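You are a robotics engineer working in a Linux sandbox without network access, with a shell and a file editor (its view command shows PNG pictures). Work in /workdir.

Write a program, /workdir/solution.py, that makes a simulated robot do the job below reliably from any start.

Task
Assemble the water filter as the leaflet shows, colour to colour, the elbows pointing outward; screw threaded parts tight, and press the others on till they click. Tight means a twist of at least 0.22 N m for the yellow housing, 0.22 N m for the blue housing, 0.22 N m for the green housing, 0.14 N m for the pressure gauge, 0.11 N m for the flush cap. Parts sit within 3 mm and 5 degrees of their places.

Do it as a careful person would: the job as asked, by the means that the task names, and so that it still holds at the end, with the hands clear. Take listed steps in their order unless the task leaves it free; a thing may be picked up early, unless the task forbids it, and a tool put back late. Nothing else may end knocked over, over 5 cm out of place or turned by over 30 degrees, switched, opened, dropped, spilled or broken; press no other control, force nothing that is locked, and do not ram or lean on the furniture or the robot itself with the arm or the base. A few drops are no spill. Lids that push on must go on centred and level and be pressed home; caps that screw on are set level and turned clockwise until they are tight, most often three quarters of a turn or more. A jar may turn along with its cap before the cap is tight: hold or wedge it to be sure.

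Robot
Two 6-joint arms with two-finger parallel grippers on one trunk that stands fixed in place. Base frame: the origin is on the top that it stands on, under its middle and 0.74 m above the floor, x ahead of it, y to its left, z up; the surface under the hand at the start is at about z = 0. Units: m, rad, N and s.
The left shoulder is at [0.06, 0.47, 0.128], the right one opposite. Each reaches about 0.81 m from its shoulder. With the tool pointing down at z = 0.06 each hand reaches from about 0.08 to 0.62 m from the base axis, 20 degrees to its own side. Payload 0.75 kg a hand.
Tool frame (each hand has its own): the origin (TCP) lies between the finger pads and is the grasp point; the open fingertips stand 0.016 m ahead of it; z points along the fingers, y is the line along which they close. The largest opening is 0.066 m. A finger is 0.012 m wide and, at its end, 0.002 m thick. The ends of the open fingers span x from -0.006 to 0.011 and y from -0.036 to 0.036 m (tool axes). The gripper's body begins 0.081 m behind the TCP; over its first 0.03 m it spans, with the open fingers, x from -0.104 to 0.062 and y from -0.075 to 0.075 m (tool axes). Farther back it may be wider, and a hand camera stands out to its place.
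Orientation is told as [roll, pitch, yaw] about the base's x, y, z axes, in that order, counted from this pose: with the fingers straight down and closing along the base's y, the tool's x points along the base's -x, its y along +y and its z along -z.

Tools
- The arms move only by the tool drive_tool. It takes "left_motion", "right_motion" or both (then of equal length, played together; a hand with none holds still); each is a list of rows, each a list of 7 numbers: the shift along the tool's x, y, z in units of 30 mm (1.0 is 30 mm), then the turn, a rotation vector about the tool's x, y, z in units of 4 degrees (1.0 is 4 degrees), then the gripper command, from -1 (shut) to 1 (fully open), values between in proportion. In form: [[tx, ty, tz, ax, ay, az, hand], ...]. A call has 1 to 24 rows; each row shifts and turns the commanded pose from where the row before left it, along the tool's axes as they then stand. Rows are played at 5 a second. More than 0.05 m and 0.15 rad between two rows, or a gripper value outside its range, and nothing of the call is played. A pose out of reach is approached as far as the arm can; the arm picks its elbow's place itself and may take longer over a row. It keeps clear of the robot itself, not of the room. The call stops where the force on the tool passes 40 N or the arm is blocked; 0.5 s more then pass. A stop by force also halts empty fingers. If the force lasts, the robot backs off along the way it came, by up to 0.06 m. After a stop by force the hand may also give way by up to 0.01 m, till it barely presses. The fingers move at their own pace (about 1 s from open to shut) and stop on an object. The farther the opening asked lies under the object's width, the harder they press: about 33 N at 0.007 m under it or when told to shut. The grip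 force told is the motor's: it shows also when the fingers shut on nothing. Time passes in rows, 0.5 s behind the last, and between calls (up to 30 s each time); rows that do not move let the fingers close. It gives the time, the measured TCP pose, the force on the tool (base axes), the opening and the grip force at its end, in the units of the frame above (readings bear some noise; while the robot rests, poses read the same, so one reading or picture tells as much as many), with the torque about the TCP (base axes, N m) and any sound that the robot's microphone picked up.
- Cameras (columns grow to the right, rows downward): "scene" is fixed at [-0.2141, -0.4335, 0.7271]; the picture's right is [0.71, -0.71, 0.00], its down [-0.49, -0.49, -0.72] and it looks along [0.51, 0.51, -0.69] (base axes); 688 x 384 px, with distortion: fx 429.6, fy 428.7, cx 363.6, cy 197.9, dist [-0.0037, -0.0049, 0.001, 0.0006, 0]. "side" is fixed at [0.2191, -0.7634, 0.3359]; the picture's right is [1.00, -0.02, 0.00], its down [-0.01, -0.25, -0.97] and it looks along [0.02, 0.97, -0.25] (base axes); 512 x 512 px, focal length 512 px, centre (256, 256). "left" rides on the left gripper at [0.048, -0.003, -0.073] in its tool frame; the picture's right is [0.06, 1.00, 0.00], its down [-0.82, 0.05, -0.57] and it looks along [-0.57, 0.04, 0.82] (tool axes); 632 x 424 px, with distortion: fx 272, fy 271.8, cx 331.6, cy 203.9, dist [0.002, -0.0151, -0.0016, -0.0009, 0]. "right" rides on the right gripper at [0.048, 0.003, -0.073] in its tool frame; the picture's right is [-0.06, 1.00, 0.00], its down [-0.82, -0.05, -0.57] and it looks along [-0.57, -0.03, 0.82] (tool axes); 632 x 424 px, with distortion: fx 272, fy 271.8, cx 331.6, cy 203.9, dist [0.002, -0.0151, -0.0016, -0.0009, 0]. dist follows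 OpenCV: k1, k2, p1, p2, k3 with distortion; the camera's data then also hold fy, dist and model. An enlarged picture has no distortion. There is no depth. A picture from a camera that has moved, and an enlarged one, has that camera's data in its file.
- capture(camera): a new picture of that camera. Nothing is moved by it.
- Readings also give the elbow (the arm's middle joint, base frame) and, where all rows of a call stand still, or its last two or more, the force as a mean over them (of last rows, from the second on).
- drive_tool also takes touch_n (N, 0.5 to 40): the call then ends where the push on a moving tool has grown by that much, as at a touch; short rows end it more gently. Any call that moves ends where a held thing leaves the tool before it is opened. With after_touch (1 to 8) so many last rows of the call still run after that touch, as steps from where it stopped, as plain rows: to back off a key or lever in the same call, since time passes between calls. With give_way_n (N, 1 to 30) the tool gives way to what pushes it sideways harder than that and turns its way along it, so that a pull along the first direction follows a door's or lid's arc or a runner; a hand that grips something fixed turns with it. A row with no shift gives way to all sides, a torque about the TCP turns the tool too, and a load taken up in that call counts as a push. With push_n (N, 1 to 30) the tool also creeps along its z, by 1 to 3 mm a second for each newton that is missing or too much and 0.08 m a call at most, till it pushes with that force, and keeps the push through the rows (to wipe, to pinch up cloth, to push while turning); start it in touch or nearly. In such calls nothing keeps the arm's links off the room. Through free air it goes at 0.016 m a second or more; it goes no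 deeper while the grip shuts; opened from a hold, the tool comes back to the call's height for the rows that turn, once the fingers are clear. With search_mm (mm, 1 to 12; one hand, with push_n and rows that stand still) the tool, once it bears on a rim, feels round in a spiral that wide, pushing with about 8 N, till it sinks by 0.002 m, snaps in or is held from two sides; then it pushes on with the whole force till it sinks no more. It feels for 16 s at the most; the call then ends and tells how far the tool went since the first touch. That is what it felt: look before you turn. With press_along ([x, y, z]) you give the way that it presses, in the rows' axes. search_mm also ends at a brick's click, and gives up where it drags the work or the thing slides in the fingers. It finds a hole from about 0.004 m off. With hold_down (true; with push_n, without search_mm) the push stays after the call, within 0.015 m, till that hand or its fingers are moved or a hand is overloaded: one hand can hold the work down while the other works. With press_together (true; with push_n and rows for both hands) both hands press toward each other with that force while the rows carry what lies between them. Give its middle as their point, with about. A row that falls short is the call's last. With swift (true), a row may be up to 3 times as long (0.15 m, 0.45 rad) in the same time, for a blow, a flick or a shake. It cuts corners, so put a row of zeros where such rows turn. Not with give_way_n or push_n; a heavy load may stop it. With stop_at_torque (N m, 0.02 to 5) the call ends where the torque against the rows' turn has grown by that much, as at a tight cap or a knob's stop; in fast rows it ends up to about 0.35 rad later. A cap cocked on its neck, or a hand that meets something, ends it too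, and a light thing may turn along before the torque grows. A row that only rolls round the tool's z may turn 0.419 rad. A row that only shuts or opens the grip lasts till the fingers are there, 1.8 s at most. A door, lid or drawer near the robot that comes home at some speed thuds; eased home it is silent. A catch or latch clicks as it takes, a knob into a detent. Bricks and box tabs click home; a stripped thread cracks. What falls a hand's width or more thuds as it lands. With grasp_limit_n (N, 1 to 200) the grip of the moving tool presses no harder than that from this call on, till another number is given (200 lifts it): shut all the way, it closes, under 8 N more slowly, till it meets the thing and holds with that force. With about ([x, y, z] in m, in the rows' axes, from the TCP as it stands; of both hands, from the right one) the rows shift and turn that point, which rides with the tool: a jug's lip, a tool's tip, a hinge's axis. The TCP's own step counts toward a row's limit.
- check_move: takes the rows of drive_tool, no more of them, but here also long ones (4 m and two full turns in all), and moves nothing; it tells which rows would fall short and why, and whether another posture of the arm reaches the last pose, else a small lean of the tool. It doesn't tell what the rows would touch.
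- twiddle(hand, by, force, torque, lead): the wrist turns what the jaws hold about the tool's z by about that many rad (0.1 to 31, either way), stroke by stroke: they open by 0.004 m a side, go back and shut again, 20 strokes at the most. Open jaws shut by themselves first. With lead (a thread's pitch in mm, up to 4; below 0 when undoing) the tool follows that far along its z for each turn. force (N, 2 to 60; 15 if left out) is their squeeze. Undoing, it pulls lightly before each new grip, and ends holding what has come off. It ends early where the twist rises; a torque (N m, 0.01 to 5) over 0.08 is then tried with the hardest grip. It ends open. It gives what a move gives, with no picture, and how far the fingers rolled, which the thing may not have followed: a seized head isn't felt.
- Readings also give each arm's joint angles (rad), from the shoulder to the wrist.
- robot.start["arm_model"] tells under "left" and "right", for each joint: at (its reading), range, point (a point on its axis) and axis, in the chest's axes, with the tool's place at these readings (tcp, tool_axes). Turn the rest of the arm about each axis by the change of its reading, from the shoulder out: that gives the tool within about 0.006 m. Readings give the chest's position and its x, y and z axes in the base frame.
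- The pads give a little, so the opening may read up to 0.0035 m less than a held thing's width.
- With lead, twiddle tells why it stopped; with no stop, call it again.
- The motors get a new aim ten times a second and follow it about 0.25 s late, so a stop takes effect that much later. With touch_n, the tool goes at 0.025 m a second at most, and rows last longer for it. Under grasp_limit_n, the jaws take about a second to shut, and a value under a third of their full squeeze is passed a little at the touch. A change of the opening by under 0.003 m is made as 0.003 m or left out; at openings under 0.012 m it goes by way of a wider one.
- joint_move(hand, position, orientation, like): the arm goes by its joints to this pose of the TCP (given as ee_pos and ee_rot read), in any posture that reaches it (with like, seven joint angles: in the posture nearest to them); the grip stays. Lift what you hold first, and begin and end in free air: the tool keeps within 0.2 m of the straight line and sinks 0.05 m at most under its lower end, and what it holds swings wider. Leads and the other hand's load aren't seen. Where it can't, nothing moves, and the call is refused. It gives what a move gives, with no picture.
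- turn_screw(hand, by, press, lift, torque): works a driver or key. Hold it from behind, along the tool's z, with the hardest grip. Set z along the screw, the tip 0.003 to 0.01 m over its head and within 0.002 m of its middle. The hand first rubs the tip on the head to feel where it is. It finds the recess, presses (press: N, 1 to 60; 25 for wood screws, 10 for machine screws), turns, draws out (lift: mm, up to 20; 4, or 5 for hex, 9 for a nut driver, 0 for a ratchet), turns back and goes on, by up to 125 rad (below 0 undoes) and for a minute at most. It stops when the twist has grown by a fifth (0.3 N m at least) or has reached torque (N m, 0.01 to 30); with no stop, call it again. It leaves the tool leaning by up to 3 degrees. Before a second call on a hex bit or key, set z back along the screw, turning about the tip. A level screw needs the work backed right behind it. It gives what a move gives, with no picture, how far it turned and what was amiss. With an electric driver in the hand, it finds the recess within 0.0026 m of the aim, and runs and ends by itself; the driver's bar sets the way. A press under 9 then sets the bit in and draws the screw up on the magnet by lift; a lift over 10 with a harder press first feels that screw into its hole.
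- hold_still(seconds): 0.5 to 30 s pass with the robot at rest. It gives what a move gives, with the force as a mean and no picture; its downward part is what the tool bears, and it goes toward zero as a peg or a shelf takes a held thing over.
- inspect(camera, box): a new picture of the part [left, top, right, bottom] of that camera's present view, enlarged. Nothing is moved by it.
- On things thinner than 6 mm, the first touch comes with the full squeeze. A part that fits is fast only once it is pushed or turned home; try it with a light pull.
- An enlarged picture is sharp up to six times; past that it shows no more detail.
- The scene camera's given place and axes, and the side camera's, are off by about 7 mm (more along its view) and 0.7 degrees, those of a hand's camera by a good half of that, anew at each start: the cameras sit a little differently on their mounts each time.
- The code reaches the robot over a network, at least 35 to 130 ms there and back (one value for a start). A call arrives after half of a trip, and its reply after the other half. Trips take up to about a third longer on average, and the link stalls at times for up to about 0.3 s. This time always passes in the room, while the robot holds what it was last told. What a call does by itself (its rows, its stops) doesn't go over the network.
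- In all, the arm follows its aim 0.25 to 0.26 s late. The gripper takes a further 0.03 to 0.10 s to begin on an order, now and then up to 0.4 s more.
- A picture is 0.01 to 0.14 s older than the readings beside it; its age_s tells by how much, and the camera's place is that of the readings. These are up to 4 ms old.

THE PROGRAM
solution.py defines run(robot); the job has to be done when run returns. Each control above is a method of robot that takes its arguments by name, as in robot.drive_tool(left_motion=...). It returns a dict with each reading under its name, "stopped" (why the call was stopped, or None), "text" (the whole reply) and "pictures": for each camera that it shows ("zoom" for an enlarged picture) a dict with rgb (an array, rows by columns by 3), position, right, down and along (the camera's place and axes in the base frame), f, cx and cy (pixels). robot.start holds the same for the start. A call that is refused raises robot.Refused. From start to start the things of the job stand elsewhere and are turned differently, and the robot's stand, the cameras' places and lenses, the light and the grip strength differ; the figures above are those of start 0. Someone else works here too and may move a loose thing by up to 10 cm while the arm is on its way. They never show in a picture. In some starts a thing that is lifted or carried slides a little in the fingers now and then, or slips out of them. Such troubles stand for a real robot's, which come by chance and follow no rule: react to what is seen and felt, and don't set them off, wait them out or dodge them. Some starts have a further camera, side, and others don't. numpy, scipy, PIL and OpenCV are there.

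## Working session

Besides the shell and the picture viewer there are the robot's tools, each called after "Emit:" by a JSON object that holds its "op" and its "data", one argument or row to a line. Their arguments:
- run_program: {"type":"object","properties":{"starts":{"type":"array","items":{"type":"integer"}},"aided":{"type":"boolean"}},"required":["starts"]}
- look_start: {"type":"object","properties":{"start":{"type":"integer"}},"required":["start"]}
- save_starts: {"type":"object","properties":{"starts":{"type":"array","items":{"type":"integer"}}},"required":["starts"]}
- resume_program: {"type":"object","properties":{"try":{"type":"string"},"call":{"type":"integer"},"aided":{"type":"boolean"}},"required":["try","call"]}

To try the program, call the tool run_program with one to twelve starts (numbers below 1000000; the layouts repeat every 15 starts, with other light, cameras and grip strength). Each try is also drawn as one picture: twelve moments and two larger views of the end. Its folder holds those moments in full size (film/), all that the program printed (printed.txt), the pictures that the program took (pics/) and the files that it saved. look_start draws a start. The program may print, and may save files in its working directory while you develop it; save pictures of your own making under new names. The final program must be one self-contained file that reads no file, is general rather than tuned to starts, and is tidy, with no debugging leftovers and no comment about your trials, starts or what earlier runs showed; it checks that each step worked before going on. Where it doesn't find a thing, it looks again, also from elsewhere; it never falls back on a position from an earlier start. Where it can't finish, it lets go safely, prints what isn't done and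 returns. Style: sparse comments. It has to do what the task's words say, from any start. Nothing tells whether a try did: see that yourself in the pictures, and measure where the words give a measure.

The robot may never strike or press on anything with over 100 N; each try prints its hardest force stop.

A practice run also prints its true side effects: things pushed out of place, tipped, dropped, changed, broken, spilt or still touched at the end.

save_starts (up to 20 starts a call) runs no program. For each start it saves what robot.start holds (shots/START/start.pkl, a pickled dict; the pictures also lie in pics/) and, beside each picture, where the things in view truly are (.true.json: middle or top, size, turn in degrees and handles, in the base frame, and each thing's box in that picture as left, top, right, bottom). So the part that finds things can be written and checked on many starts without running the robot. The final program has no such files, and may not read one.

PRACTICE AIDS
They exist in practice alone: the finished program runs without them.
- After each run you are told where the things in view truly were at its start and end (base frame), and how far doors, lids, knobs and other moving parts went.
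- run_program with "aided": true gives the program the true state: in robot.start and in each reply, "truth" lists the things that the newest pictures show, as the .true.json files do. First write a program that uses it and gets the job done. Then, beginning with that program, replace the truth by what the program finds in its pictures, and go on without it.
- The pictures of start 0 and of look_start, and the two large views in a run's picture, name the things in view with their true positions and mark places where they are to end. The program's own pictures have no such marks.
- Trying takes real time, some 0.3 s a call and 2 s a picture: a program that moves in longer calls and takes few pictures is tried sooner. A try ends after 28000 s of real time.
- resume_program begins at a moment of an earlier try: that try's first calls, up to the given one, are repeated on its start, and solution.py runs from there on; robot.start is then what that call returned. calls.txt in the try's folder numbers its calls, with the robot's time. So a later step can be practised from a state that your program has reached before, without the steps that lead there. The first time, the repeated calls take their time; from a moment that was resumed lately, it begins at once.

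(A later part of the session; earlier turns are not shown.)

```bash
cd /workdir; cat src/30_vision.py
```

```text
# Colours relative to the manifold's white.
COLOURS = {'yellow': [(0.97, 0.80, 0.26), (0.80, 0.58, 0.15)], 'orange': [(0.92, 0.46, 0.19), (0.75, 0.31, 0.11)],
           'red': [(0.85, 0.17, 0.16), (0.55, 0.09, 0.07)], 'green': [(0.22, 0.60, 0.35), (0.18, 0.42, 0.19)],
           'teal': [(0.17, 0.62, 0.62), (0.18, 0.45, 0.40)], 'blue': [(0.20, 0.40, 0.73), (0.20, 0.30, 0.46)],
           'wood': [(0.91, 0.72, 0.47), (0.62, 0.45, 0.28)], 'plain': [(1, 1, 1), (0.8, 0.74, 0.68)]}
HUES = unit(np.array([c for pair in COLOURS.values() for c in pair], np.float32))


def ramp(value, low, high):
    return np.clip((value - low) / (high - low), 0, 1)


def classify(rgb):
    """How much each colour of an array belongs to each named class."""
    near = unit(rgb + np.float32(0.004)) @ HUES.T
    weight = np.exp((near - near.max(-1, keepdims=True)) * 260)
    share = (weight[..., ::2] + weight[..., 1::2]) / weight.sum(-1, keepdims=True)
    level = rgb.max(-1)
    vivid = ramp(level - rgb.min(-1), 0.07, 0.13)
    black = (1 - ramp(level, 0.24, 0.34)) * (1 - vivid)
    out = {name: share[..., i] * (1 - black) for i, name in enumerate(COLOURS)}
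    out.update(black=black, white=out['plain'] * ramp(level, 0.56, 0.70), grey=out['plain'] * (1 - ramp(level, 0.60, 0.74)))
    return out


class View:
    """An undistorted, white-balanced picture and the pose of its camera."""

    def __init__(self, picture, white=None):
        self.size = np.array(picture['rgb'].shape[1::-1])
        self.focal = np.array([picture['f'], picture.get('fy', picture['f'])])
        self.centre = np.array([picture['cx'], picture['cy']]) - 0.5
        image = picture['rgb'].astype(np.float32)
        if 'dist' in picture:
            K = np.array([[self.focal[0], 0, self.centre[0]], [0, self.focal[1], self.centre[1]], [0, 0, 1]])
            maps = cv2.initUndistortRectifyMap(K, np.array(picture['dist'], float), None, K, tuple(self.size), cv2.CV_32FC1)
            image = np.maximum(cv2.remap(image, *maps, cv2.INTER_CUBIC, borderMode=cv2.BORDER_REPLICATE), 0)
        self.raw = image
        self.balance(self.guess_white() if white is None else white)
        axes = np.array([picture[k] for k in ('right', 'down', 'along')]).T
        self.pose = Pose(picture['position'], Rotation.from_matrix(axes).as_matrix())
        self.hidden = np.zeros(image.shape[:2], np.float32)

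    def guess_white(self):
        pixels = self.raw[::3, ::3].reshape(-1, 3)
        return np.median(pixels[pixels.min(1) >= np.percentile(pixels.min(1), 98)], 0)

    def balance(self, white):
        self.white = np.array(white, np.float32)
        self.image = self.raw / self.white
        self._classes = None

    @property
    def classes(self):
        if self._classes is None:
            self._classes = classify(cv2.GaussianBlur(self.image, (0, 0), 0.7))
        return self._classes

    def project(self, points):
        local = (points - self.pose.p) @ self.pose.R
        return self.centre + self.focal * local[..., :2] / np.maximum(local[..., 2:], 0.004)

    def on_level(self, pixels, height):
        flat = (np.asarray(pixels, float) - self.centre) / self.focal
        rays = np.concatenate([flat, np.ones(flat.shape[:-1] + (1,))], -1) @ self.pose.R.T
        return self.pose.p + rays * (height - self.pose.p[2]) / np.minimum(rays[..., 2:], -0.02)

    def sample(self, layer, pixels, outside=0.0):
        grid = pixels.reshape(len(pixels), -1, 2).astype(np.float32)
        found = cv2.remap(layer, grid[..., 0], grid[..., 1], cv2.INTER_LINEAR, borderValue=(outside,) * 3)
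        return found.reshape(pixels.shape[:-1] + layer.shape[2:])

    def free(self, pixels):
        return self.sample(self.hidden, pixels, 1.0) < 0.5

    def hide(self, points, margin=2):
        hull = cv2.convexHull(np.clip(self.project(points), -9000, 9000).astype(np.int32))
        cv2.fillConvexPoly(self.hidden, hull, 1.0)
        if margin:
            cv2.polylines(self.hidden, [hull], True, 1.0, 2 * margin)


class Outline:
    """Points on edges of a body, with each edge's direction, its outer side and the colours on both sides."""

    def __init__(self):
        self.points, self.along, self.outward, self.inner, self.outer = [], [], [], [], []

    def add(self, points, along, outward, inner, outer=None, keep=None):
        keep = np.ones(len(points), bool) if keep is None else keep
        for store, value in ((self.points, points), (self.along, along), (self.outward, outward)):
            store.extend(np.broadcast_to(value, points.shape)[keep])
        self.inner += [inner] * int(keep.sum())
        self.outer += [outer] * int(keep.sum())
        return self

    def circle(self, centre, radius, inner, outer=None, count=48):
        out = heading(np.arange(count) * 2 * np.pi / count)
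        return self.add(np.asarray(centre) + radius * out, np.cross(Z, out), out, inner, outer)


def find_edges(view, outline, pose, reach):
    """Searches across the predicted edges; gives body points, found pixels, normals and the number looked for."""
    if not outline.points:
        return np.zeros((0, 3)), np.zeros((0, 2)), np.zeros((0, 2)), 0
    points = np.array(outline.points)
    pixels = view.project(pose(points))
    along = unit(view.project(pose(points + 1e-4 * np.array(outline.along))) - pixels)
    normals = along[:, ::-1] * [1, -1]
    out = view.project(pose(points + 1e-4 * np.array(outline.outward))) - pixels
    normals *= np.where((out * normals).sum(1) < 0, -1, 1)[:, None]
    steps = np.arange(-reach - 3, reach + 3.1, 0.5)
    track = pixels[:, None] + steps[:, None] * normals[:, None]
    profile, free = view.sample(view.image, track), view.free(track)
    before, after = (profile[:, :-12] + profile[:, 2:-10]) / 2, (profile[:, 12:] + profile[:, 10:-2]) / 2
    inner, outer = classify(before), classify(after)
    match = np.zeros(before.shape[:2])
    for i, (a, b) in enumerate(zip(outline.inner, outline.outer)):
        match[i] = inner[a][i] * (outer[b][i] if b else 1 - outer[a][i])
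    change = after - before
    contrast = np.linalg.norm(change, axis=2)
    slope = ((profile[:, 8:-4] - profile[:, 4:-8]) * unit(change)).sum(2)
    valid = free[:, :-12] & free[:, 12:] & (match > 0.35) & (contrast > 0.09) & (slope > 0.3 * contrast)
    score = valid * match * np.sqrt(np.maximum(slope, 0)) * (1 - 0.4 * np.abs(steps[6:-6]) / (reach + 1))
    best, rows = score.argmax(1), np.arange(len(points))
    window = best[:, None] + np.arange(1, 12)
    rise = np.maximum((np.diff(profile[rows[:, None], window], axis=1) * change[rows, best][:, None]).sum(2), 0) ** 2 + 1e-12
    offset = (rise * (steps[window[:, 1:]] - 0.25)).sum(1) / rise.sum(1)
    found = score[rows, best] > 0
    visible = free[:, len(steps) // 2 - 5] & free[:, len(steps) // 2 + 5]
    return points[found], (pixels + offset[:, None] * normals)[found], normals[found], int(visible.sum())


class Fit:
    """A body's pose found from its edges. Twists are about the pivot, spread is the guess's uncertainty."""

    def __init__(self, view, shape, guess, spread, reaches=(8, 4, 2), pivot=None, axes=np.eye(3), start=None):
        pivot = guess.p if pivot is None else pivot
        to_body = guess.inv @ Pose(pivot)
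        prior = np.kron(np.eye(2), axes.T) / np.array(spread)[:, None]
        frame, home = (start or guess) @ to_body, Pose(pivot)
        self.count, self.share, self.information = 0, 0.0, np.zeros((6, 6))
        for reach in reaches:
            pose = frame @ to_body.inv
            points, pixels, normals, wanted = find_edges(view, shape(pose.inv(view.pose.p)), pose, reach)
            if len(points) < 6:
                self.count, self.share = 0, 0.0
                break
            for scale in np.geomspace(reach / 2, max(0.35, reach / 8), 5):
                world = (frame @ to_body.inv)(points)
                miss = ((pixels - view.project(world)) * normals).sum(1)
                local = (world - view.pose.p) @ view.pose.R
                gain = normals * view.focal / local[:, 2:]
                pull = np.c_[gain, -(gain * local[:, :2]).sum(1) / local[:, 2]] @ view.pose.R.T
                J = np.c_[pull, np.cross(world - frame.p, pull)]
                weight = 1 / (1 + (miss / scale) ** 2) ** 1.5 / max(scale, 0.6) ** 2
                self.information = J.T @ (J * weight[:, None])
                step = np.linalg.solve(self.information + prior.T @ prior, J.T @ (weight * miss) - prior.T @ prior @ frame.minus(home))
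                frame = frame.nudged(step)
            self.inliers = points[np.abs(miss - J @ step) < 0.9]
            self.count = len(self.inliers)
            self.share = self.count / max(wanted, len(points), 1)
        self.pose = frame @ to_body.inv


DECK = 0.036
NECKS = {'yellow': (0, 0.092), 'blue': (0, 0), 'green': (0, -0.092)}
PORTS = {'orange': (-0.072, 0.124), 'black': (-0.072, 0.062), 'white': (-0.072, 0), 'grey': (-0.072, -0.062), 'teal': (-0.072, -0.124)}
DISCS = Outline()
for _colour, _place in NECKS.items():
    DISCS.circle((*_place, DECK), 0.0339, _colour, 'white', 64)
for _colour, _place in PORTS.items():
    DISCS.circle((*_place, DECK), 0.0139, _colour, 'white', 32)


def blobs(layer, least):
    mask = cv2.morphologyEx((layer > 0.5).astype(np.uint8), cv2.MORPH_CLOSE, np.ones((5, 5), np.uint8))
    hulls = [cv2.convexHull(c) for c in cv2.findContours(mask, cv2.RETR_EXTERNAL, cv2.CHAIN_APPROX_SIMPLE)[0]]
    moments = [m for m in map(cv2.moments, hulls) if m['m00'] >= least]
    return [(m['m10'] / m['m00'], m['m01'] / m['m00']) for m in moments]


def balance_on_deck(view, manifold):
    spots = np.array([(x, y, DECK) for x in (-0.048, -0.040, 0.030) for y in np.linspace(-0.14, 0.14, 29)])
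    pixels = view.project(manifold(spots))
    seen = view.sample(view.raw, pixels)[view.free(pixels)]
    seen = seen[np.abs(unit(seen / view.white) - 3 ** -0.5).max(1) < 0.08]
    if len(seen) >= 12:
        view.balance(np.median(seen[seen.sum(1) >= 0.8 * np.percentile(seen.sum(1), 80)], 0))


def search_manifold(view):
    """Finds the manifold anywhere in a picture from its blue and green discs."""
    spots = {c: [view.on_level(p, DECK) for p in blobs(view.classes[c], 60)] for c in ('blue', 'green')}
    best = None
    for blue in spots['blue']:
        for green in spots['green']:
            if abs(norm(blue - green) - 0.092) < 0.025:
                guess = Pose(blue * [1, 1, 0], turn(Z * (bearing(blue - green) - np.pi / 2)))
                fit = Fit(view, lambda eye: DISCS, guess, [0.01] * 3 + [0.05] * 3, (14, 10, 7, 4, 2), guess((0, 0, DECK)))
                if fit.count > 70 and fit.share > 0.3 and (best is None or fit.count > best.count):
                    best = fit
    return best and best.pose


class Calibration:
    """Finds the manifold's place, the joints' offsets and the cameras' mounts from views of the manifold."""
    ARM_SPREAD = np.array([0.03, 0.015, 0.015, 0.05, 0.04, 0.05] + [0.0045] * 3 + [0.008] * 3)

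    def __init__(self, arms):
        self.arms, self.manifold, self.views = list(arms), None, []
        self.mounts = [arm.mount for arm in self.arms]
        self.values = np.zeros((len(self.arms), 12))

    def add(self, arm, camera, information):
        """camera: its pose in the manifold's frame."""
        noise = np.linalg.inv(information + np.eye(6)) + np.diag([0.0005] * 3 + [0.0015] * 3) ** 2
        self.views.append((self.arms.index(arm), arm.q.copy(), camera, np.linalg.cholesky(np.linalg.inv(noise)).T))
        for _ in range(3):
            self.improve()

    def improve(self):
        size = 4 + self.values.size
        weights = np.r_[1, 1, 1 / 0.003, 1, np.tile(1 / self.ARM_SPREAD, len(self.arms))]
        rows, misses = [np.diag(weights)], [-weights * np.r_[0, 0, self.manifold.p[2], 0, self.values.ravel()]]
        for index, q, seen, root in self.views:
            arm = self.arms[index]
            tool, seen = arm.chain.pose(q + arm.offsets), self.manifold @ seen
            camera = tool @ arm.mount
            J = np.zeros((6, size))
            J[:3, :3], J[:, 3] = -np.eye(3), -np.r_[np.cross(Z, seen.p - self.manifold.p), Z]
            J[:, 4 + 12 * index:16 + 12 * index] = np.c_[arm.chain.jacobian(q + arm.offsets, camera.p), np.kron(np.eye(2), tool.R)]
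            miss = root @ seen.minus(camera)
            trust = 1 / np.sqrt(1 + miss @ miss / 100)
            rows.append(trust * root @ J)
            misses.append(trust * miss)
        step = np.linalg.lstsq(np.concatenate(rows), np.concatenate(misses), rcond=None)[0]
        self.manifold = self.manifold.nudged(np.r_[step[:3], 0, 0, step[3]])
        self.values += step[4:].reshape(self.values.shape)
        for arm, mount, values in zip(self.arms, self.mounts, self.values):
            arm.offsets, arm.mount = values[:6].copy(), mount.nudged(values[6:])
```

```bash
cd /workdir; cat src/40_parts.py src/50_space.py
```

```text
class Lathe:
    """A turned piece: (radius, height) corners in mm from foot to top, each with the colour of the face after it."""

    def __init__(self, corners, pose=Pose()):
        self.corners = np.array([c[:2] for c in corners]) / 1000
        self.colours, self.pose = [c[2] for c in corners], pose
        self.faces = unit(np.diff(self.corners, axis=0))
        self.normals = self.faces[:, ::-1] * [1, -1]

    def contains(self, points):
        local = self.pose.inv(points)
        radius, inside = np.hypot(local[..., 0], local[..., 1]), np.zeros(points.shape[:-1], bool)
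        for (r0, z0), (r1, z1) in zip(self.corners, self.corners[1:]):
            if z1 > z0:
                inside |= (local[..., 2] > z0) & (local[..., 2] <= z1) & (radius < r0 + (r1 - r0) * (local[..., 2] - z0) / (z1 - z0) - 3e-4)
        return inside & (local[..., 2] > self.corners[0, 1] + 3e-4) & (local[..., 2] < self.corners[-1, 1] - 3e-4)

    def edges(self, eye):
        eye, R = self.pose.inv(eye), self.pose.R.T
        usable = [c is not None for c in self.colours]
        for i, (r, z) in enumerate(self.corners[1:-1]):
            count = int(np.clip(r * 4000, 20, 72))
            out = heading(np.arange(count) * 2 * np.pi / count)
            points = r * out + Z * z
            normals = [n[0] * out + n[1] * Z for n in self.normals[i:i + 2]]
            seen = [((eye - points) * n).sum(1) > 0 for n in normals]
            convex = self.faces[i + 1] @ self.normals[i] < -0.1
            for k in (0, 1):
                if usable[i + k]:
                    face = self.faces[i + k] * (1 - 2 * k)
                    other = self.colours[i + 1 - k]
                    rim = seen[k] & (~seen[1 - k] & convex | seen[1 - k] & (other != self.colours[i + k]) & (k == 0 or not usable[i]))
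                    yield self.pose(points[rim]), np.cross(Z, out[rim]) @ R, (face[0] * out[rim] + face[1] * Z) @ R, self.colours[i + k]
        for i, (nr, nz) in enumerate(self.normals):
            (r, z), length = self.corners[i], norm(self.corners[i + 1] - self.corners[i])
            cosine = (nr * r + nz * (z - eye[2])) / (nr * np.hypot(*eye[:2]) + 1e-12)
            if usable[i] and abs(cosine) < 1 and length > 0.0035:
                for out in heading(bearing(eye) + np.arccos(cosine) * np.array([1, -1])):
                    face = self.faces[i, 0] * out + self.faces[i, 1] * Z
                    points = r * out + Z * z + np.arange(0.001, length - 0.0005, 0.0015)[:, None] * face
                    yield self.pose(points), np.tile(face @ R, (len(points), 1)), np.tile((nr * out + nz * Z) @ R, (len(points), 1)), self.colours[i]


class Washer:
    def __init__(self, inner, outer, thickness, colour):
        self.radii, self.thickness, self.colour = (inner, outer), thickness, colour

    def contains(self, points):
        return np.zeros(points.shape[:-1], bool)

    def edges(self, eye):
        out = heading(np.arange(72) * np.pi / 36)
        core, along = np.mean(self.radii) * out + Z * 0.002, np.cross(Z, out)
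        for side in (1, -1):
            outward = side * unit(np.cross(along, eye - core))
            wide = np.sign((outward * out).sum(1))[:, None] * out * np.diff(self.radii)
            yield core + (wide + np.sign(outward[:, 2:]) * Z * self.thickness) / 2, along, outward, self.colour


class Block:
    """A box with rounded edges."""

    def __init__(self, centre, half, rounding, colour):
        self.centre, self.half, self.rounding, self.colour = np.array(centre), np.array(half), rounding, colour

    def contains(self, points):
        return np.linalg.norm(np.maximum(np.abs(points - self.centre) - self.half + self.rounding, 0), axis=-1) < self.rounding - 3e-4

    def edges(self, eye):
        core, axes = self.half - self.rounding, np.eye(3)
        for i in range(3):
            for a, b in ((a * axes[i - 1], b * axes[i - 2]) for a in (1, -1) for b in (1, -1)):
                corner = self.centre + (a + b) * core
                outward = unit(np.cross(axes[i], eye - corner))
                outward *= np.sign(outward @ (a + b))
                if min(outward @ a, outward @ b) > 0:
                    points = corner + self.rounding * outward + np.arange(-core[i], core[i], 0.0012)[:, None] * axes[i]
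                    yield points, np.tile(axes[i], (len(points), 1)), np.tile(outward, (len(points), 1)), self.colour


class Shape:
    """A part's looks and how it is held. Its origin is the middle of its foot; a spout or blade lies along x."""

    def __init__(self, pieces, colour, radius, height, hold, width=None, boxes=None, period=0, sway=0.06, ease=0.35):
        self.pieces, self.colour, self.radius, self.height, self.hold = pieces, colour, radius, height, hold
        self.width, self.period, self.sway, self.ease = width or 2 * radius, period, sway, ease
        self.opening = min(MAX_OPEN, self.width + 0.02)
        self.boxes = boxes or [((0, 0, 0), (0, 0, height), radius)]
        self.skin = np.concatenate([circles(swell, np.linspace(low[2], high[2], 2 + int((high[2] - low[2]) / 0.025))) + (x, 0, 0)
                                    for low, high, swell in self.boxes for x in {low[0], high[0]}])

    def __call__(self, eye):
        outline = Outline()
        for piece in self.pieces:
            for points, along, outward, colour in piece.edges(eye):
                if len(points):
                    ray = points[:, None] + np.r_[1:12, 12:110:4][:, None] / 1000 * unit(eye - points)[:, None]
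                    covered = np.any([other.contains(ray).any(1) for other in self.pieces], axis=0)
                    outline.add(points, along, outward, colour, keep=~covered)
        return outline

    def hand(self, yaw, lean, aside=0.0):
        """The tool's pose, in the part's frame, for a grip."""
        return Pose(Z * self.hold, tool_axes(yaw, lean)) @ Pose(Y * aside - PAD)


def cartridge(c):
    band = {'yellow': 'white', 'blue': 'black', 'green': None}[c]
    body = Lathe([(0, 0, c), (15.9, 0, c), (15.9, 20.5, band), (15.9, 39.7, c), (15.9, 69.8, band), (15.9, 86, c), (15.9, 95, c),
                  (12.8, 100, c), (0, 100, c)])
    return Shape([body], c, 0.016, 0.1, 0.042, ease=0.1)


def housing(c):
    cap = Lathe([(0, 99, c), (26.6, 99, c), (26.6, 111.3, c), (24.6, 115.8, c), (0, 115.8, c)])
    nipple = Lathe([(0, 116, None), (4, 116, 'white'), (4, 124.8, 'white'), (3, 125.8, 'white'), (0, 125.8, None)])
    boxes = [((0, 0, 0), (0, 0, 0.116), 0.027), ((0, 0, 0.116), (0, 0, 0.126), 0.004)]
    return Shape([cap, nipple], c, 0.027, 0.126, 0.107, boxes=boxes, sway=0.004, ease=0.05)


def elbow(c):
    spout = Lathe([(0, 9, c), (6.4, 9, c), (6.4, 20.3, None), (5.8, 20.3, 'white'), (5.8, 23.8, 'white'), (0, 23.8, None)],
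                  Pose(Z * 0.027, turn(Y * np.pi / 2)))
    body = Lathe([(0, 0, c), (11.6, 0, c), (11.6, 17, c), (10.5, 17, c), (10.5, 33.8, c), (8.4, 37, c), (0, 37, c)])
    boxes = [((0, 0, 0), (0, 0, 0.037), 0.012), ((0.017, 0, 0.02), (0.017, 0, 0.034), 0.008)]
    return Shape([body, spout], c, 0.012, 0.037, 0.025, 0.021, boxes, 2 * np.pi, 0.03)


def knob(c, radius, height, bevel, hold):
    corners = [(0, 0), (radius, 0), (radius, height - bevel), (radius - bevel, height), (0, height)]
    return Shape([Lathe([(*corner, c) for corner in corners])], c, radius / 1000, height / 1000, hold, sway=0.02)


def gauge():
    body = Lathe([(0, 0, None), (12, 0, None), (12, 15, None), (20, 15, None), (20, 32, None), (18, 32, 'white'), (0, 32, None)])
    return Shape([body], 'white', 0.02, 0.032, 0.024, sway=0.02)


def tap():
    hub = Lathe([(0, 0, 'black'), (11.7, 0, 'black'), (11.7, 16.2, 'black'), (0, 16.2, None)])
    blade = Block((0, 0, 0.0231), (0.0197, 0.0058, 0.0069), 0.003, 'black')
    boxes = [((0, 0, 0), (0, 0, 0.017), 0.012), ((-0.015, 0, 0.017), (0.015, 0, 0.03), 0.006)]
    return Shape([hub, blade], 'black', 0.012, 0.03, 0.026, 0.012, boxes, np.pi, 0.03)


RING = Shape([Washer(0.0221, 0.0274, 0.0031, 'black')], 'black', 0.0275, 0.004, 0.0045, 0.005)
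SHAPES = {'seal ring': RING, 'vent cap': knob('red', 8.7, 17, 1.7, 0.011), 'flush cap': knob('grey', 12.7, 22, 3.2, 0.013),
          'pressure gauge': gauge(), 'tap grip': tap(), 'orange elbow': elbow('orange'), 'teal elbow': elbow('teal')}
for _colour in NECKS:
    SHAPES[_colour + ' cartridge'], SHAPES[_colour + ' housing'] = cartridge(_colour), housing(_colour)


class Part:
    def __init__(self, name, pose=None):
        self.name, self.shape, self.pose, self.seat = name, SHAPES[name], pose, None


def finger_points(opening):
    """Corners of both fingers in the tool's frame."""
    sections = [(0.0065, 0, 0.003, TIP + 0.0005), (0.018, 0.002, 0.017, -0.014), (0.03, 0.004, 0.026, -0.046), (0.025, 0.004, 0.028, -0.075)]
    one = np.array([(s * half, opening / 2 + y, z) for half, *ys, z in sections for y in ys for s in (1, -1)])
    return one, one * [1, -1, 1]


def solid(pose, low, high, radius=0.0):
    """A box between two corners, swollen sideways by a radius."""
    return pose @ Pose(np.add(low, high) / 2), np.subtract(high, low) / 2, radius


def post(pose, radius, low, high):
    return solid(pose, (0, 0, low), (0, 0, high), radius)


def lattice(xs, ys, zs):
    return np.array([(x, y, z) for x in xs for y in ys for z in zs])


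PALM = np.concatenate([lattice((-0.02, 0, 0.02), np.linspace(-0.076, 0.076, 15), [-0.081]),
                       lattice((-0.02, 0.02), (-0.076, -0.055, 0.055, 0.076), [-0.098]),
                       lattice((-0.035, 0.035), np.linspace(-0.035, 0.035, 5), [-0.094]),
                       lattice((0.04, 0.062), np.linspace(-0.02, 0.02, 4), (-0.074, -0.097)),
                       lattice(np.linspace(-0.117, -0.045, 7), (-0.026, -0.009, 0.009, 0.026), [-0.102]),
                       lattice([-0.12], (-0.026, 0, 0.026), (-0.125, -0.15)), circles(0.04, (-0.12, -0.15, -0.18, -0.21), 10)])


def hand_points(opening):
    """The hand's surface in the tool's frame; the last eight points are the fingertips."""
    sections = np.array([finger.reshape(4, 4, 3) for finger in finger_points(opening)]).transpose(1, 0, 2, 3).reshape(4, 8, 3)
    edges = [np.linspace(sections[i], sections[i - 1], 3, endpoint=False).reshape(-1, 3) for i in (3, 2, 1)]
    return np.concatenate([PALM, *edges, sections[0]])


class Space:
    """Obstacles. Fingertips may come close to the first few, which things stand on."""

    def __init__(self, floors, others):
        frames, self.halves, self.radii = zip(*floors, *others)
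        self.axes = np.concatenate([f.R for f in frames], 1)
        self.origins = np.concatenate([f.p @ f.R for f in frames])
        self.floors = len(floors)

    def gaps(self, points):
        x, y, z = (np.abs(points @ self.axes - self.origins).reshape(len(points), -1, 3) - self.halves).transpose(2, 0, 1)
        side = np.hypot(np.maximum(x, 0), np.maximum(y, 0)) + np.minimum(np.maximum(x, y), 0) - self.radii
        return np.hypot(np.maximum(side, 0), np.maximum(z, 0)) + np.minimum(np.maximum(side, z), 0)

    def clearance(self, tool, points):
        gaps = self.gaps(tool(points))
        gaps[-24:, :self.floors] += 0.012
        return gaps.min()

    def route(self, arm, goal, points):
        """Joint places to a pose by the lowest way that is clear."""
        start, best = arm.tool, (-1, None)
        ends = [self.clearance(pose, points) for pose in (start, goal)]
        for level, back in [(level, back) for level in (0, 0.12, 0.17, 0.21, 0.25, 0.29, 0.33) for back in (0, 0.08)]:
            first, last = [arm.within_reach(p.moved(Z * max(0, level - p.p[2])), p.p * [1, 1, 0] + Z * max(level, p.p[2])) for p in (start, goal)]
            if first is None or last is None:
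                continue
            stops = [arm.joints_for(first), arm.joints_for(last)]
            if back:
                middle = arm.tool_at(np.mean(stops, 0))
                stops.insert(1, arm.joints_for(middle.moved(back * unit(arm.chain.shoulder * [0, 1, 0] + 0.2 * X - middle.p * [1, 1, 0]))))
            way = arm.line(first) if level > start.p[2] else []
            way += [q for a, b in zip([(way or [arm.q])[-1]] + stops[1:], stops[1:]) for q in arm.swing(a, b)]
            way += arm.line(goal, start=last) if level > goal.p[2] else []
            if min(arm.chain.slack(q) for q in way) < -0.09:
                continue
            poses = [arm.tool_at(q) for q in way]
            wanted = [min(0.022, *(gap + 0.25 * norm((pose.p - end.p)[:2]) - 0.002 for gap, end in zip(ends, (start, goal)))) for pose in poses]
            spare = min(self.clearance(pose, points) - gap for pose, gap in zip(poses, wanted))
            if spare >= 0:
                return way
            best = max(best, (spare, way), key=lambda option: option[0])
        if best[0] < -0.012:
            raise Trouble('no clear way')
        return best[1]
```

```bash
cd /workdir; cat src/60_bench.py src/70_plan.py
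```

```text
class Bench:
    """What is known of the work place, and the looking that keeps it so."""
    SIGHT = unit(np.array([0, -0.3, 1]))

    def __init__(self, robot):
        self.robot = robot
        self.arms = [Arm(robot, side) for side in SIDES]
        for arm in self.arms:
            arm.mount = arm.told.inv @ View(robot.start['pictures'][arm.side]).pose
            arm.white = None
        self.calibration = Calibration(self.arms)
        self.parts, self.leaflet, self.rack = [], None, None

    @property
    def manifold(self):
        return self.calibration.manifold

    def space(self, without=()):
        floors = [solid(Pose(), (-1, -1, -0.1), (1, 1, 0))]
        others = [post(Pose(), 0.03, 0, 0.8), post(Pose(), 0.05, 0, 0.07)]
        for arm in self.arms:
            others += [post(Pose(arm.chain.shoulder * [1, 1, 0]), radius, 0, top) for radius, top in ((0.105, 0.01), (0.065, 0.16))]
        if not self.parts:
            others.append(solid(Pose(), (-1, -1, 0), (1, 1, 0.135)))
        if self.manifold:
            floors.append(solid(self.manifold, (-0.098, -0.152, 0), (0.046, 0.152, DECK)))
            floors += [post(self.manifold @ Pose((*place, DECK)), 0.022, 0, 0.0135) for place in NECKS.values()]
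            floors += [post(self.manifold @ Pose((*place, DECK)), 0.004, 0, 0.013) for place in PORTS.values()]
        if self.rack:
            floors.append(solid(self.rack, (-0.135, -0.026, 0), (0.135, 0.026, 0.027)))
        if self.leaflet:
            others.append(solid(self.leaflet, (0, -0.215, 0), (0.15, 0.215, 0.3)))
        for part in self.parts:
            if part.pose and part not in without:
                (floors if part.seat or part.shape is RING else others).extend(solid(part.pose, *box) for box in part.shape.boxes)
        return Space(floors, others)

    def on_rack(self, pose):
        return bool(self.rack) and (np.abs(self.rack.inv(pose.p) - Z * 0.027) < (0.14, 0.03, 0.012)).all()

    def travel(self, arm, goal, without=(), load=np.zeros((0, 3))):
        way = self.space(without).route(arm, goal, np.r_[load, hand_points(max(arm.width, arm.opening))])
        for _ in range(4):
            if not arm.follow(way):
                raise Trouble('the arm was stopped')
            if norm(goal.p - arm.tool.p) < 0.004:
                return
            way = arm.line(goal)

    def park(self, arm):
        home = Pose(arm.chain.shoulder + [0.24, 0.02 * arm.sign, 0.17], DOWN)
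        if norm(home.p - arm.tool.p) > 0.03:
            self.travel(arm, home)

    def viewpoint(self, arm, target, yaw, lean, height):
        """A pose at about that height from which the hand's camera sees the target; yaw counts from the arm's direction."""
        R = tool_axes(bearing(target - arm.chain.shoulder) + yaw, lean)
        for raised in height + np.arange(0, 0.2, 0.02):
            sight = R @ arm.mount.R @ self.SIGHT
            camera = R @ arm.mount.p
            pose = arm.within_reach(Pose(target + sight * (raised + camera[2] - target[2]) / sight[2] - camera, R), target)
            if pose and self.space().clearance(pose, hand_points(MAX_OPEN)) > 0.025:
                return pose
        return None

    def picture(self, arm):
        view = View(self.robot.capture(camera=arm.side)['pictures'][arm.side], arm.white)
        view.pose = arm.tool @ arm.mount
        for finger in finger_points(arm.opening):
            for section in (0, 4, 8):
                view.hide(arm.tool(finger[section:section + 8]))
        return view

    def calibrate(self, arm, view, guess):
        balance_on_deck(view, guess)
        fit = Fit(view, lambda eye: DISCS, guess, [0.01] * 3 + [0.05] * 3, (10, 5, 2, 2), view.pose.p)
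        if fit.count < 90 or fit.share < 0.5:
            return False
        arm.white, camera = view.white, fit.pose.inv @ view.pose
        self.calibration.add(arm, camera, fit.information)
        view.pose = self.manifold @ camera
        return True

    def find_manifold(self):
        for name in ('scene', 'side'):
            found = name in self.robot.start['pictures'] and search_manifold(View(self.robot.capture(camera=name)['pictures'][name]))
            if found:
                return found
        raise Trouble('the manifold was not found')

    def start_up(self):
        for arm in self.arms:
            self.park(arm)
        found = self.find_manifold()
        self.calibration.manifold = Pose(found.p * [1, 1, 0], turn(Z * bearing(found.R[:, 0])))
        for arm in self.arms:
            known = 0
            for yaw, lean, height in ((0, 0.2, 0.26), (1.3, 0.1, 0.2), (0.6, 0.55, 0.18), (0, 0, 0.17), (-0.6, 0.55, 0.18), (-1.3, 0.1, 0.2), (-0.5, -0.2, 0.24)):
                pose = self.viewpoint(arm, self.manifold((-0.03, 0.04 * arm.sign, DECK)), yaw * arm.sign, lean, height)
                if pose:
                    self.travel(arm, pose)
                    view = self.picture(arm)
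                    guess = self.manifold if known >= 2 else search_manifold(view)
                    before = view.pose
                    ok = bool(guess) and self.calibrate(arm, view, guess)
                    known += ok
                    log(arm.side, ok, pose.p, view.pose.minus(before) * 1000)
            self.park(arm)


class Seat:
    """Where a part ends. entry: how far above that its foot meets the pin; passing: what it has to get over first."""

    def __init__(self, label, name, place, entry, height=0.0, yaw=0.0, twist=0.0, passing=0.0, base=None):
        self.label, self.name, self.entry, self.twist, self.base = label, name, entry, twist, base
        self.local, self.passing = Pose((*place, DECK + height), turn(Z * yaw)), max(passing, entry)
        self.part, self.done = None, False


def leaflet_steps():
    housings = [Seat(c + ' housing', c + ' housing', p, 0.008, 0.004, twist=0.22, passing=0.096) for c, p in NECKS.items()]
    return [*(Seat(f'seal ring on the {c} neck', 'seal ring', p, 0.012) for c, p in NECKS.items()),
            *(Seat(c + ' cartridge', c + ' cartridge', p, 0.018) for c, p in NECKS.items()),
            *housings,
            *(Seat('vent cap on the ' + h.name, 'vent cap', h.local.p[:2], 0.01, 0.12, base=h) for h in housings),
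            Seat('flush cap', 'flush cap', PORTS['grey'], 0.012, twist=0.11),
            Seat('pressure gauge', 'pressure gauge', PORTS['white'], 0.012, twist=0.14),
            Seat('tap grip', 'tap grip', PORTS['black'], 0.013),
            Seat('orange elbow', 'orange elbow', PORTS['orange'], 0.013, yaw=np.pi / 2),
            Seat('teal elbow', 'teal elbow', PORTS['teal'], 0.013, yaw=-np.pi / 2)]


class Leg:
    """One carry: the arm, its pose in the part's frame, and the part's pose at the end."""

    def __init__(self, arm, hand, target, lean):
        self.arm, self.hand, self.target, self.lean = arm, hand, target, lean


class Planner:
    """Chooses arm, grip and turn for a part, by way of a free spot on the table where one carry won't do."""
    LEANS = (0, 0.15, 0.3, 0.45, 0.6)
    YAWS = np.arange(24) * np.pi / 12

    def __init__(self, bench, part):
        self.bench, self.part, self.shape, self.space = bench, part, part.shape, bench.space([part])
        self.points = hand_points(self.shape.opening)

    def cost(self, arm, tool, rise=0.03):
        q = arm.joints_for(tool)
        if min(arm.chain.slack(q), arm.chain.slack(arm.joints_for(tool.moved(Z * rise)))) < 0:
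            return np.inf
        gap = min(self.space.clearance(tool.moved(Z * up), self.points) for up in (0, 0.025, 0.06))
        return np.inf if gap < 0.002 else (max(0, 0.018 - gap) / 0.008) ** 2 + 0.1 * q[5] ** 2 + 0.6 * q[3] ** 2

    def grips(self, final):
        """Each way to hold the part: its offset, and the turns about the part that come to the same grip."""
        if self.shape is RING:
            return [(aside, self.YAWS) for aside in (0.0255, -0.0255)]
        if self.shape.period > np.pi:
            return [(0, [middle + off]) for middle in (np.pi, 0)[:2 - final] for off in (0, 0.3, -0.3)]
        return [(0, [0, np.pi] if self.shape.period else self.YAWS)]

    def best_turn(self, arm, pose, yaws, lean, aside):
        if self.shape is RING and self.bench.on_rack(pose):
            yaws = bearing(self.bench.rack.R[:, 1]) - bearing(pose.R[:, 0]) + np.array([0, np.pi])
        return min((self.cost(arm, pose @ self.shape.hand(yaw, lean, aside)), yaw) for yaw in yaws)

    def stroke(self, arm, pose, lean):
        """The first yaw and the length of the longest clockwise turn that the hand can make on the part."""
        first = bearing(pose.p - arm.chain.shoulder) - bearing(pose.R[:, 0])
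        best, run = (0, 0), 0
        for yaw in first + np.arange(-2.7, 2.71, 0.1):
            run = run + 1 if self.cost(arm, pose @ self.shape.hand(yaw, lean), 0.015) < 2.5 + 0.1 * (yaw - first) ** 2 else 0
            best = max(best, ((run - 1) * 0.1, yaw))
        return best[1], best[0]

    def leg(self, arm, lean, pose, target, aside, yaws, end):
        cost, yaw = self.best_turn(arm, pose, yaws, lean, aside)
        return cost, Leg(arm, self.shape.hand(yaw, lean, aside), target @ Pose(R=turn(Z * (end - yaw))), lean)

    def endings(self, seat):
        """Each way to hold the part at its seat, with its cost."""
        target = self.bench.manifold @ seat.local
        for arm in self.bench.arms:
            for lean in self.LEANS:
                for aside, yaws in self.grips(True):
                    if seat.twist:
                        yaw, length = self.stroke(arm, target, lean)
                        cost = 3 / length ** 2 if length > 0.7 else np.inf
                    else:
                        cost, yaw = self.best_turn(arm, target.moved(Z * seat.entry * (self.shape is RING)), yaws, lean, aside)
                    if cost < np.inf:
                        yield cost + (lean / self.shape.ease) ** 2, arm, lean, target, aside, yaws, yaw

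    def last_leg(self, endings, pose):
        best = (np.inf, None)
        for cost, arm, lean, *rest in endings:
            if cost < best[0]:
                more, leg = self.leg(arm, lean, pose, *rest)
                best = min(best, (cost + more, leg), key=first_item)
        return best

    def spots(self, arms):
        """Free places on the table, those that the arms reach best first."""
        grid = lattice(np.arange(0.1, 0.53, 0.02), np.arange(-0.36, 0.37, 0.02), [0.01])
        room = self.space.gaps(grid)[:, 1:].min(1) - self.shape.radius
        far = sum(np.maximum(np.linalg.norm((grid - arm.chain.shoulder)[:, :2], axis=1) - 0.47, 0) for arm in arms)
        cost = far / 0.05 + np.maximum(0.065 - room, 0) / 0.015 + 2 * np.linalg.norm(grid - self.part.pose.p, axis=1)
        found = []
        for spot in grid[room > 0.025][np.argsort(cost[room > 0.025])] * [1, 1, 0]:
            if len(found) < 5 and all(norm(spot - other) > 0.05 for other in found):
                found.append(spot)
        return found

    def plan(self, seat):
        endings = sorted(self.endings(seat), key=first_item)
        if not endings:
            raise Trouble('no hand gets to its seat')
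        best = self.last_leg(endings, self.part.pose)
        log('   direct', best[0], [(round(e[0], 2), e[1].side, e[2]) for e in endings[:4]])
        if best[0] > endings[0][0] + 2:
            starts = [(self.best_turn(arm, self.part.pose, yaws, lean, aside), arm, lean, aside, yaws)
                      for arm in self.bench.arms for lean in self.LEANS for aside, yaws in self.grips(False)]
            starts = sorted(((cost + 4 * lean ** 2, yaw, arm, lean, *rest) for (cost, yaw), arm, lean, *rest in starts), key=first_item)
            for spot in self.spots([starts[0][2], endings[0][1]]):
                for pose in (Pose(spot, turn(Z * yaw)) for yaw in (self.YAWS[::3] if self.shape.period else [0])):
                    after = 2 + self.last_leg(endings[:6], pose)[0]
                    for cost, yaw, arm, lean, aside, yaws in starts:
                        if after + cost < best[0]:
                            more, end = self.best_turn(arm, pose, yaws, lean, aside)
                            leg = Leg(arm, self.shape.hand(yaw, lean, aside), pose @ Pose(R=turn(Z * (end - yaw))), lean)
                            best = min(best, (after + cost + more, leg), key=first_item)
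        if best[1] is None or best[0] == np.inf:
            raise Trouble('no hand gets a grip on it')
        log('   plan', best[0], best[1].arm.side, best[1].lean, best[1].target.p * 1000)
        return best[1]
```

```bash
cd /workdir; cat src/80_job.py; cat dev/harness.py dev/exp.py dev/e1.py dev/mk.sh dev/last.sh
```

```text
class Job:
    PITCH = 0.003

    def __init__(self, bench):
        self.bench, self.seats = bench, leaflet_steps()
        self.arm = self.part = self.grip = None

    def use(self, arm):
        for other in self.bench.arms:
            if other is not arm:
                self.bench.park(other)
        self.arm = arm

    def holding(self):
        return abs(self.arm.opening - self.part.shape.width + 0.001) < min(0.005, 0.6 * self.part.shape.width)

    def see(self, spread=0.005, rise=0.0015):
        """Measures the part where it stands."""
        part, view = self.part, self.bench.picture(self.arm)
        spreads = [spread, spread, rise, 1e-4, 1e-4, 0.2 if part.shape.period else 1e-4]
        fit = Fit(view, part.shape, part.pose, spreads, (12, 6, 3, 2))
        log('   see', fit.pose.minus(part.pose) * 1000, fit.count, fit.share); dbg(view, part, fit.pose, 'see')
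        if fit.count < 15 or fit.share < 0.25:
            raise Trouble('it is not where it was')
        part.pose = fit.pose

    def see_in_hand(self, seat=None):
        """Measures the part in the fingers and, near its seat, the hand against the manifold."""
        arm, shape, bench = self.arm, self.part.shape, self.bench
        if not self.holding():
            raise Trouble('it is not in the fingers')
        view, tool = bench.picture(arm), arm.tool
        spreads = [0.003, 0.0007, 0.003, min(0.008, shape.sway), shape.sway, 0.1 if shape.period else 1e-4]
        fit = Fit(view, shape, tool @ self.grip, spreads, (12, 6, 3, 2), tool(PAD), tool.R)
        log('   in hand', (tool.inv @ fit.pose).minus(self.grip) * 1000, fit.count, fit.share)
        if fit.count < 12 or fit.share < 0.2:
            dbg(view, self.part, fit.pose, 'lost')
            raise Trouble('it has slid in the fingers')
        self.grip = tool.inv @ fit.pose
        extra = []
        if seat:
            base = seat.base.part if seat.base else None
            for other in bench.parts:
                if other.pose and other.shape is not RING and other is not base:
                    view.hide((fit.pose if other is self.part else other.pose)(other.shape.skin))
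            looks, pose = (base.shape, base.pose) if base else (lambda eye: DISCS, bench.manifold)
            mark = Fit(view, looks, pose, [0.002] * 3 + [0.003] * 3, (6, 3, 2), tool.p)
            log('   fix', (pose @ mark.pose.inv @ tool).minus(tool) * 1000, mark.count, mark.share)
            extra = mark.pose(np.array(looks(mark.pose.inv(view.pose.p)).points))
            if mark.count >= 15:
                arm.fix = (pose @ mark.pose.inv @ tool).minus(arm.chain.pose(arm.q + arm.offsets))
        dbg(view, self.part, fit.pose, 'hand', extra)

    def close_on(self, hand):
        """Brings the open fingers down round the part and shuts them."""
        arm, part = self.arm, self.part
        arm.width = part.shape.opening
        up = Z * (part.shape.height - part.shape.hold + 0.025)
        for _ in range(3):
            hover = (part.pose @ hand).moved(up)
            self.bench.travel(arm, arm.within_reach(hover, hover(PAD)) or hover)
            self.see()
            if norm((part.pose @ hand)(PAD) + up - arm.tool(PAD)) < 0.006:
                break
        arm.lower(part.pose @ hand, PAD, 0.002)
        self.see(0.002)
        if norm((part.pose @ hand)(PAD) - arm.tool(PAD)) > 0.0018:
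            arm.lower(part.pose @ hand, PAD, 0.0012)
        arm.jaws(0)
        found = hand.inv.nudged((arm.tool.inv @ part.pose).minus(hand.inv) * [1, 0, 1, 0, 1, part.shape.period > np.pi])
        log('   shut', arm.opening * 1000, found.minus(hand.inv) * 1000)
        self.grip = found
        if not self.holding():
            raise Trouble('the fingers missed it')

    def take(self, leg):
        self.use(leg.arm)
        self.arm.fix = np.zeros(6)
        self.close_on(leg.hand)
        self.arm.move(self.arm.tool.moved(Z * 0.02), 0.01)
        self.see_in_hand()

    def at(self, target, rise=0.0):
        return target.moved(Z * rise) @ self.grip.inv

    def carry(self, target, rise):
        goal = self.at(target, rise)
        self.bench.travel(self.arm, self.arm.within_reach(goal, goal(self.grip.p)) or goal, [self.part], self.grip(self.part.shape.skin))

    def let_go(self, pose):
        arm, shape = self.arm, self.part.shape
        arm.relax()
        arm.jaws(0.014 if shape is RING else shape.opening)
        self.part.pose, self.grip = pose, None
        arm.move(arm.tool.moved(Z * (shape.height - shape.hold + 0.025)), 0.012)

    def set_down(self, target):
        self.carry(target, 0.02)
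        self.see_in_hand()
        self.arm.move(self.at(target, -0.002), 0.004, touching=True)
        pose = self.arm.tool @ self.grip
        self.let_go(Pose(pose.p * [1, 1, 0], turn(Z * bearing(pose.R[:, 0]))))

    def height(self, target):
        return self.arm.tool(self.grip.p)[2] - target.p[2]

    def enter(self, seat, target):
        """Lowers the part onto its pin or neck; gives the place to aim at."""
        arm = self.arm
        self.carry(target, seat.passing + 0.02)
        self.see_in_hand(seat)
        if seat.passing > seat.entry:
            above = self.at(target, seat.passing + 0.006)
            arm.move(arm.within_reach(above, above(self.grip.p)) or above, 0.005)
            arm.move(self.at(target, seat.passing - 0.012), 0.004, touching=True)
            if self.height(target) > seat.passing - 0.005:
                raise Trouble('it does not go over the cartridge')
        bias = np.zeros(3)
        for attempt in range(8):
            aim = target.moved(heading(attempt * 2.4) * 0.001 * (attempt > 1))
            arm.move(self.at(aim, seat.entry + 0.012), 0.008)
            self.see_in_hand(seat)
            bias = arm.lower(self.at(aim, seat.entry + 0.003), self.grip.p, bias=bias)
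            aim = aim.moved(bias)
            if self.part.shape is RING:
                return aim
            arm.move(self.at(aim, seat.entry - 0.006), 0.002, touching=True, rest=1)
            log('   touch', (arm.tool(self.grip.p) - target.p) * 1000, arm.force, tr(self.part.name))
            if self.height(target) < seat.entry - 0.0025 or seat.twist:
                return aim
        raise Trouble('it does not go on')

    def press(self, aim):
        arm = self.arm
        out = unit((aim.p - arm.chain.shoulder) * [1, 1, 0])
        pushes = [(force, 0, 0) for force in (4, 9, 14, 19, 24, 29)]
        pushes += [(31, *shift) for shift in ((3, 0), (-3, 0), (6, 0), (-6, 0), (0, 8), (0, -8), (0, 0))]
        arm.heard = ''
        for force, ahead, aside in pushes:
            shift = (ahead * out + aside * np.cross(Z, out)) / 1000
            arm.push(arm.joints_for(self.at(aim.moved(shift), 0.002)), self.grip.p, force)
            log('   push', force, ahead, aside, (arm.tool(self.grip.p) - aim.p) * 1000, arm.force, arm.heard)
            if 'snap' in arm.heard or 'click' in arm.heard:
                return True
        return False

    def turn(self, start, centre, angle, **options):
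        """Turns the hand clockwise from a pose about an upright axis, following the thread; False at a stop."""
        parts = np.linspace(0, angle, 2 + int(abs(angle) / 0.12))[1:]
        way = [start.spun(centre, -Z * part).moved(-Z * max(part, 0) * self.PITCH / (2 * np.pi)) for part in parts]
        return self.arm.follow([self.arm.joints_for(pose) for pose in way], **options)

    def screw(self, seat, aim, lean):
        arm, part, home = self.arm, self.part, self.bench.manifold @ seat.local
        yaw, length = Planner(self.bench, part).stroke(arm, home, lean)
        hand = part.shape.hand(yaw, lean)
        log('   stroke', yaw, length)
        rise = self.height(home)
        self.turn(self.at(aim, rise - 0.003), aim.p, length, touching=True, stop_at_torque=0.25)
        log('   first', (arm.tool(self.grip.p) - home.p) * 1000, arm.twist, arm.force, tr(part.name))
        for _ in range(int(30 / length)):
            rise = self.height(home)
            arm.relax()
            arm.jaws(part.shape.opening)
            part.pose = home.moved(Z * rise)
            self.turn(part.pose @ part.shape.hand(yaw - length, lean), home.p, -length)
            self.see(0.002, 0.003)
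            log('   stands', (part.pose.p - home.p) * 1000, tr(part.name))
            arm.lower(part.pose @ hand, PAD, 0.001, 0.006)
            arm.jaws(0, min(33, 0.42 / part.shape.width))
            self.grip = arm.tool.inv @ part.pose
            free = self.turn(part.pose @ hand, part.pose.p, length, touching=True, stop_at_torque=0.15)
            log('   turned', free, arm.twist, (arm.tool(self.grip.p) - home.p) * 1000, tr(part.name))
            if not free:
                break
        arm.jaws(0)
        start, base = arm.tool, arm.aim - arm.q
        for step in np.arange(1, 16) * 0.015:
            arm.command([arm.joints_for(start.spun(part.pose.p, -Z * step)) + base], rest=1)
            log('   tighten', step, arm.twist, tr(part.name))
            if arm.twist > 2.2 * seat.twist:
                break
        return True

    def fit(self, seat):
        home = self.bench.manifold @ seat.local
        loose = [part for part in self.bench.parts if part.name == seat.name and not part.seat]
        self.part = part = min(loose, key=lambda p: norm(p.pose.p - home.p))
        for _ in range(3):
            leg = Planner(self.bench, part).plan(seat)
            self.take(leg)
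            if norm(leg.target.p - home.p) < 0.001:
                break
            self.set_down(leg.target)
        aim = self.enter(seat, leg.target)
        ok = part.shape is RING or (self.screw(seat, aim, leg.lean) if seat.twist else self.press(aim))
        self.let_go(leg.target)
        self.see(0.003, 0.004)
        log('   END', seat.label, ok, (part.pose.p - home.p) * 1000, tr(part.name))
        part.pose, part.seat, seat.part, seat.done = leg.target, seat, part, True


import pickle, io, os, sys, time as _time
LOG = open('log.txt', 'w', buffering=1)
np.set_printoptions(suppress=True, linewidth=200, precision=4)
def log(*a):
    print('[%d]' % SPY.n, *[np.round(x, 2) if isinstance(x, (np.ndarray, float)) else x for x in a], file=LOG)
class Spy:
    def __init__(s, r): s.r = r; s.n = 0; s.start = r.start; s.Refused = r.Refused; s.truth = r.start.get('truth'); s.last = r.start; s.verbose = False
    def __getattr__(s, k):
        f = getattr(s.r, k)
        def g(**kw):
            out = f(**kw); s.n += 1
            if out.get('truth'): s.truth = out['truth']
            if 't' in out: s.last = out
            extra = [l for l in out['text'].split('\n') if l.strip() and 'joints allow' not in l and not l.startswith(('t:', 'left_', 'right_', 'chest', 'truth', 'stops so far'))] if k not in ('capture', 'inspect') else []
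            if extra or out.get('stopped'): log('   ', k, out.get('stopped') or '', ' | '.join(extra)[:400])
            return out
        return g
class _P(pickle.Pickler):
    def persistent_id(s, o):
        if isinstance(o, Spy): return ('spy', 0)
        if isinstance(o, type) and globals().get(o.__name__) is o and o.__module__ == __name__: return ('cls', o.__name__)
        if isinstance(o, Shape): return ('shape', [k for k, v in SHAPES.items() if v is o][0])
class _U(pickle.Unpickler):
    def persistent_load(s, p): return SPY if p[0] == 'spy' else globals()[p[1]] if p[0] == 'cls' else SHAPES[p[1]]
def save(obj, name=None):
    with open(name or 'state_%d.pkl' % SPY.n, 'wb') as f: _P(f).dump((SPY.n, obj))
    if not name: log('saved')
def load(path, n=None):
    SPY.n, obj = _U(open('/workdir/runs/' + path, 'rb')).load(); SPY.n = n or SPY.n; return obj
def spy(robot):
    global SPY; SPY = Spy(robot); return SPY
def things():
    t = SPY.truth; return t if isinstance(t, list) else t['things']
def tpose(t):
    y = np.radians(t['yaw']) + {'orange elbow': np.pi, 'tap grip': np.pi / 2}.get(t['name'], 0)
    return Pose([*t['centre'][:2], t['foot_top_z'][0]], turn(Z * y))
def zoom(cam, P, size):
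    c = SPY.cams[cam]; d = np.array(P) - c['position']; z = d @ c['along']
    u, v = c['cx'] + c['f'] * (d @ c['right']) / z, c['cy'] + c['f'] * (d @ c['down']) / z
    H, W = c['rgb'].shape[:2]; h = size * c['f'] / z / 2; w = h * W / H
    u = np.clip(u, w, W - w); v = np.clip(v, h, H - h)
    r = SPY.inspect(camera=cam, box=[int(max(0, u - w)), int(max(0, v - h)), int(min(W, u + w)), int(min(H, v + h))]); log('zoom', cam); return r
def show(view, items, name, **extra):
    im = np.clip(view.image * 215, 0, 255).astype(np.uint8)[..., ::-1].copy()
    im[view.hidden > .5] = im[view.hidden > .5] * .7 + np.array([40, 0, 40])
    for P, col in items:
        if len(P):
            for u in np.round(view.project(np.array(P))).astype(int):
                if 0 <= u[0] < im.shape[1] and 0 <= u[1] < im.shape[0]: im[u[1], u[0]] = col
    cv2.imwrite('v%04d_%s.png' % (SPY.n, name), im)
    with open('v%04d_%s.pkl' % (SPY.n, name), 'wb') as f: pickle.dump(dict(raw=np.clip(view.raw,0,255).astype(np.uint8), white=view.white, p=view.pose.p, R=view.pose.R, hidden=view.hidden.astype(np.uint8), focal=view.focal, centre=view.centre, **extra), f)


def tr(name):
    if not SPY.truth: return ''
    L = [t for t in things() if t['name'] == name]
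    if len(L) > 1 and JOB: L = [min(L, key=lambda t: norm(np.array(t['centre']) - JOB.arm.tool.p))]
    return [(t['centre'], t['yaw'], t['tilt']) for t in L]
JOB = None
def dbg(view, part, pose, tag, extra=()):
    P = part.shape(pose.inv(view.pose.p)).points
    show(view, [(pose(np.array(P)) if len(P) else [], (255, 0, 255)), (extra, (0, 255, 0))], tag, part=part.name, pp=pose.p, pR=pose.R)
def resume(robot, path, n=None):
    global JOB
    spy(robot); JOB, SPY.cams = load(path, n)
    for a in JOB.bench.arms: a.read(robot.start)
    return JOB
def go(job, until=99):
    for seat in job.seats[:until]:
        if not seat.done:
            log('STEP', seat.label)
            job.fit(seat); save((job, SPY.cams))
def run(robot):
    global JOB
    spy(robot); b, T, SPY.cams = load('011_start6/state_34.pkl')
    for a in b.arms:
        a.heard = ''; a.read(robot.start); a.leads = np.array([-a.FRICTION, a.FRICTION])
    b.parts = [Part(t['name'], tpose(t) @ Pose(-X * .006 * ('elbow' in t['name']))) for t in T] + [Part('flush cap', Pose([.175, .412, 0]))]
    r = [p for p in b.parts if p.name == 'seal ring']
    b.rack = Pose(r[1].pose.p * [1, 1, 0], turn(Z * bearing(r[0].pose.p - r[2].pose.p)))
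    JOB = Job(b); go(JOB)
#!/bin/bash
# usage: mk.sh testfile  -> solution.py = src parts + testfile
cd /workdir; cat src/[1-8]*.py "$@" > solution.py; python3 -m py_compile solution.py && echo built $(wc -l < solution.py)
#!/bin/bash
cd /workdir; d=$(ls -d runs/* | tail -1); echo $d; cut -c1-${1:-260} $d/log.txt; ls $d | grep -E '^v.*png' | tr '\n' ' '
```

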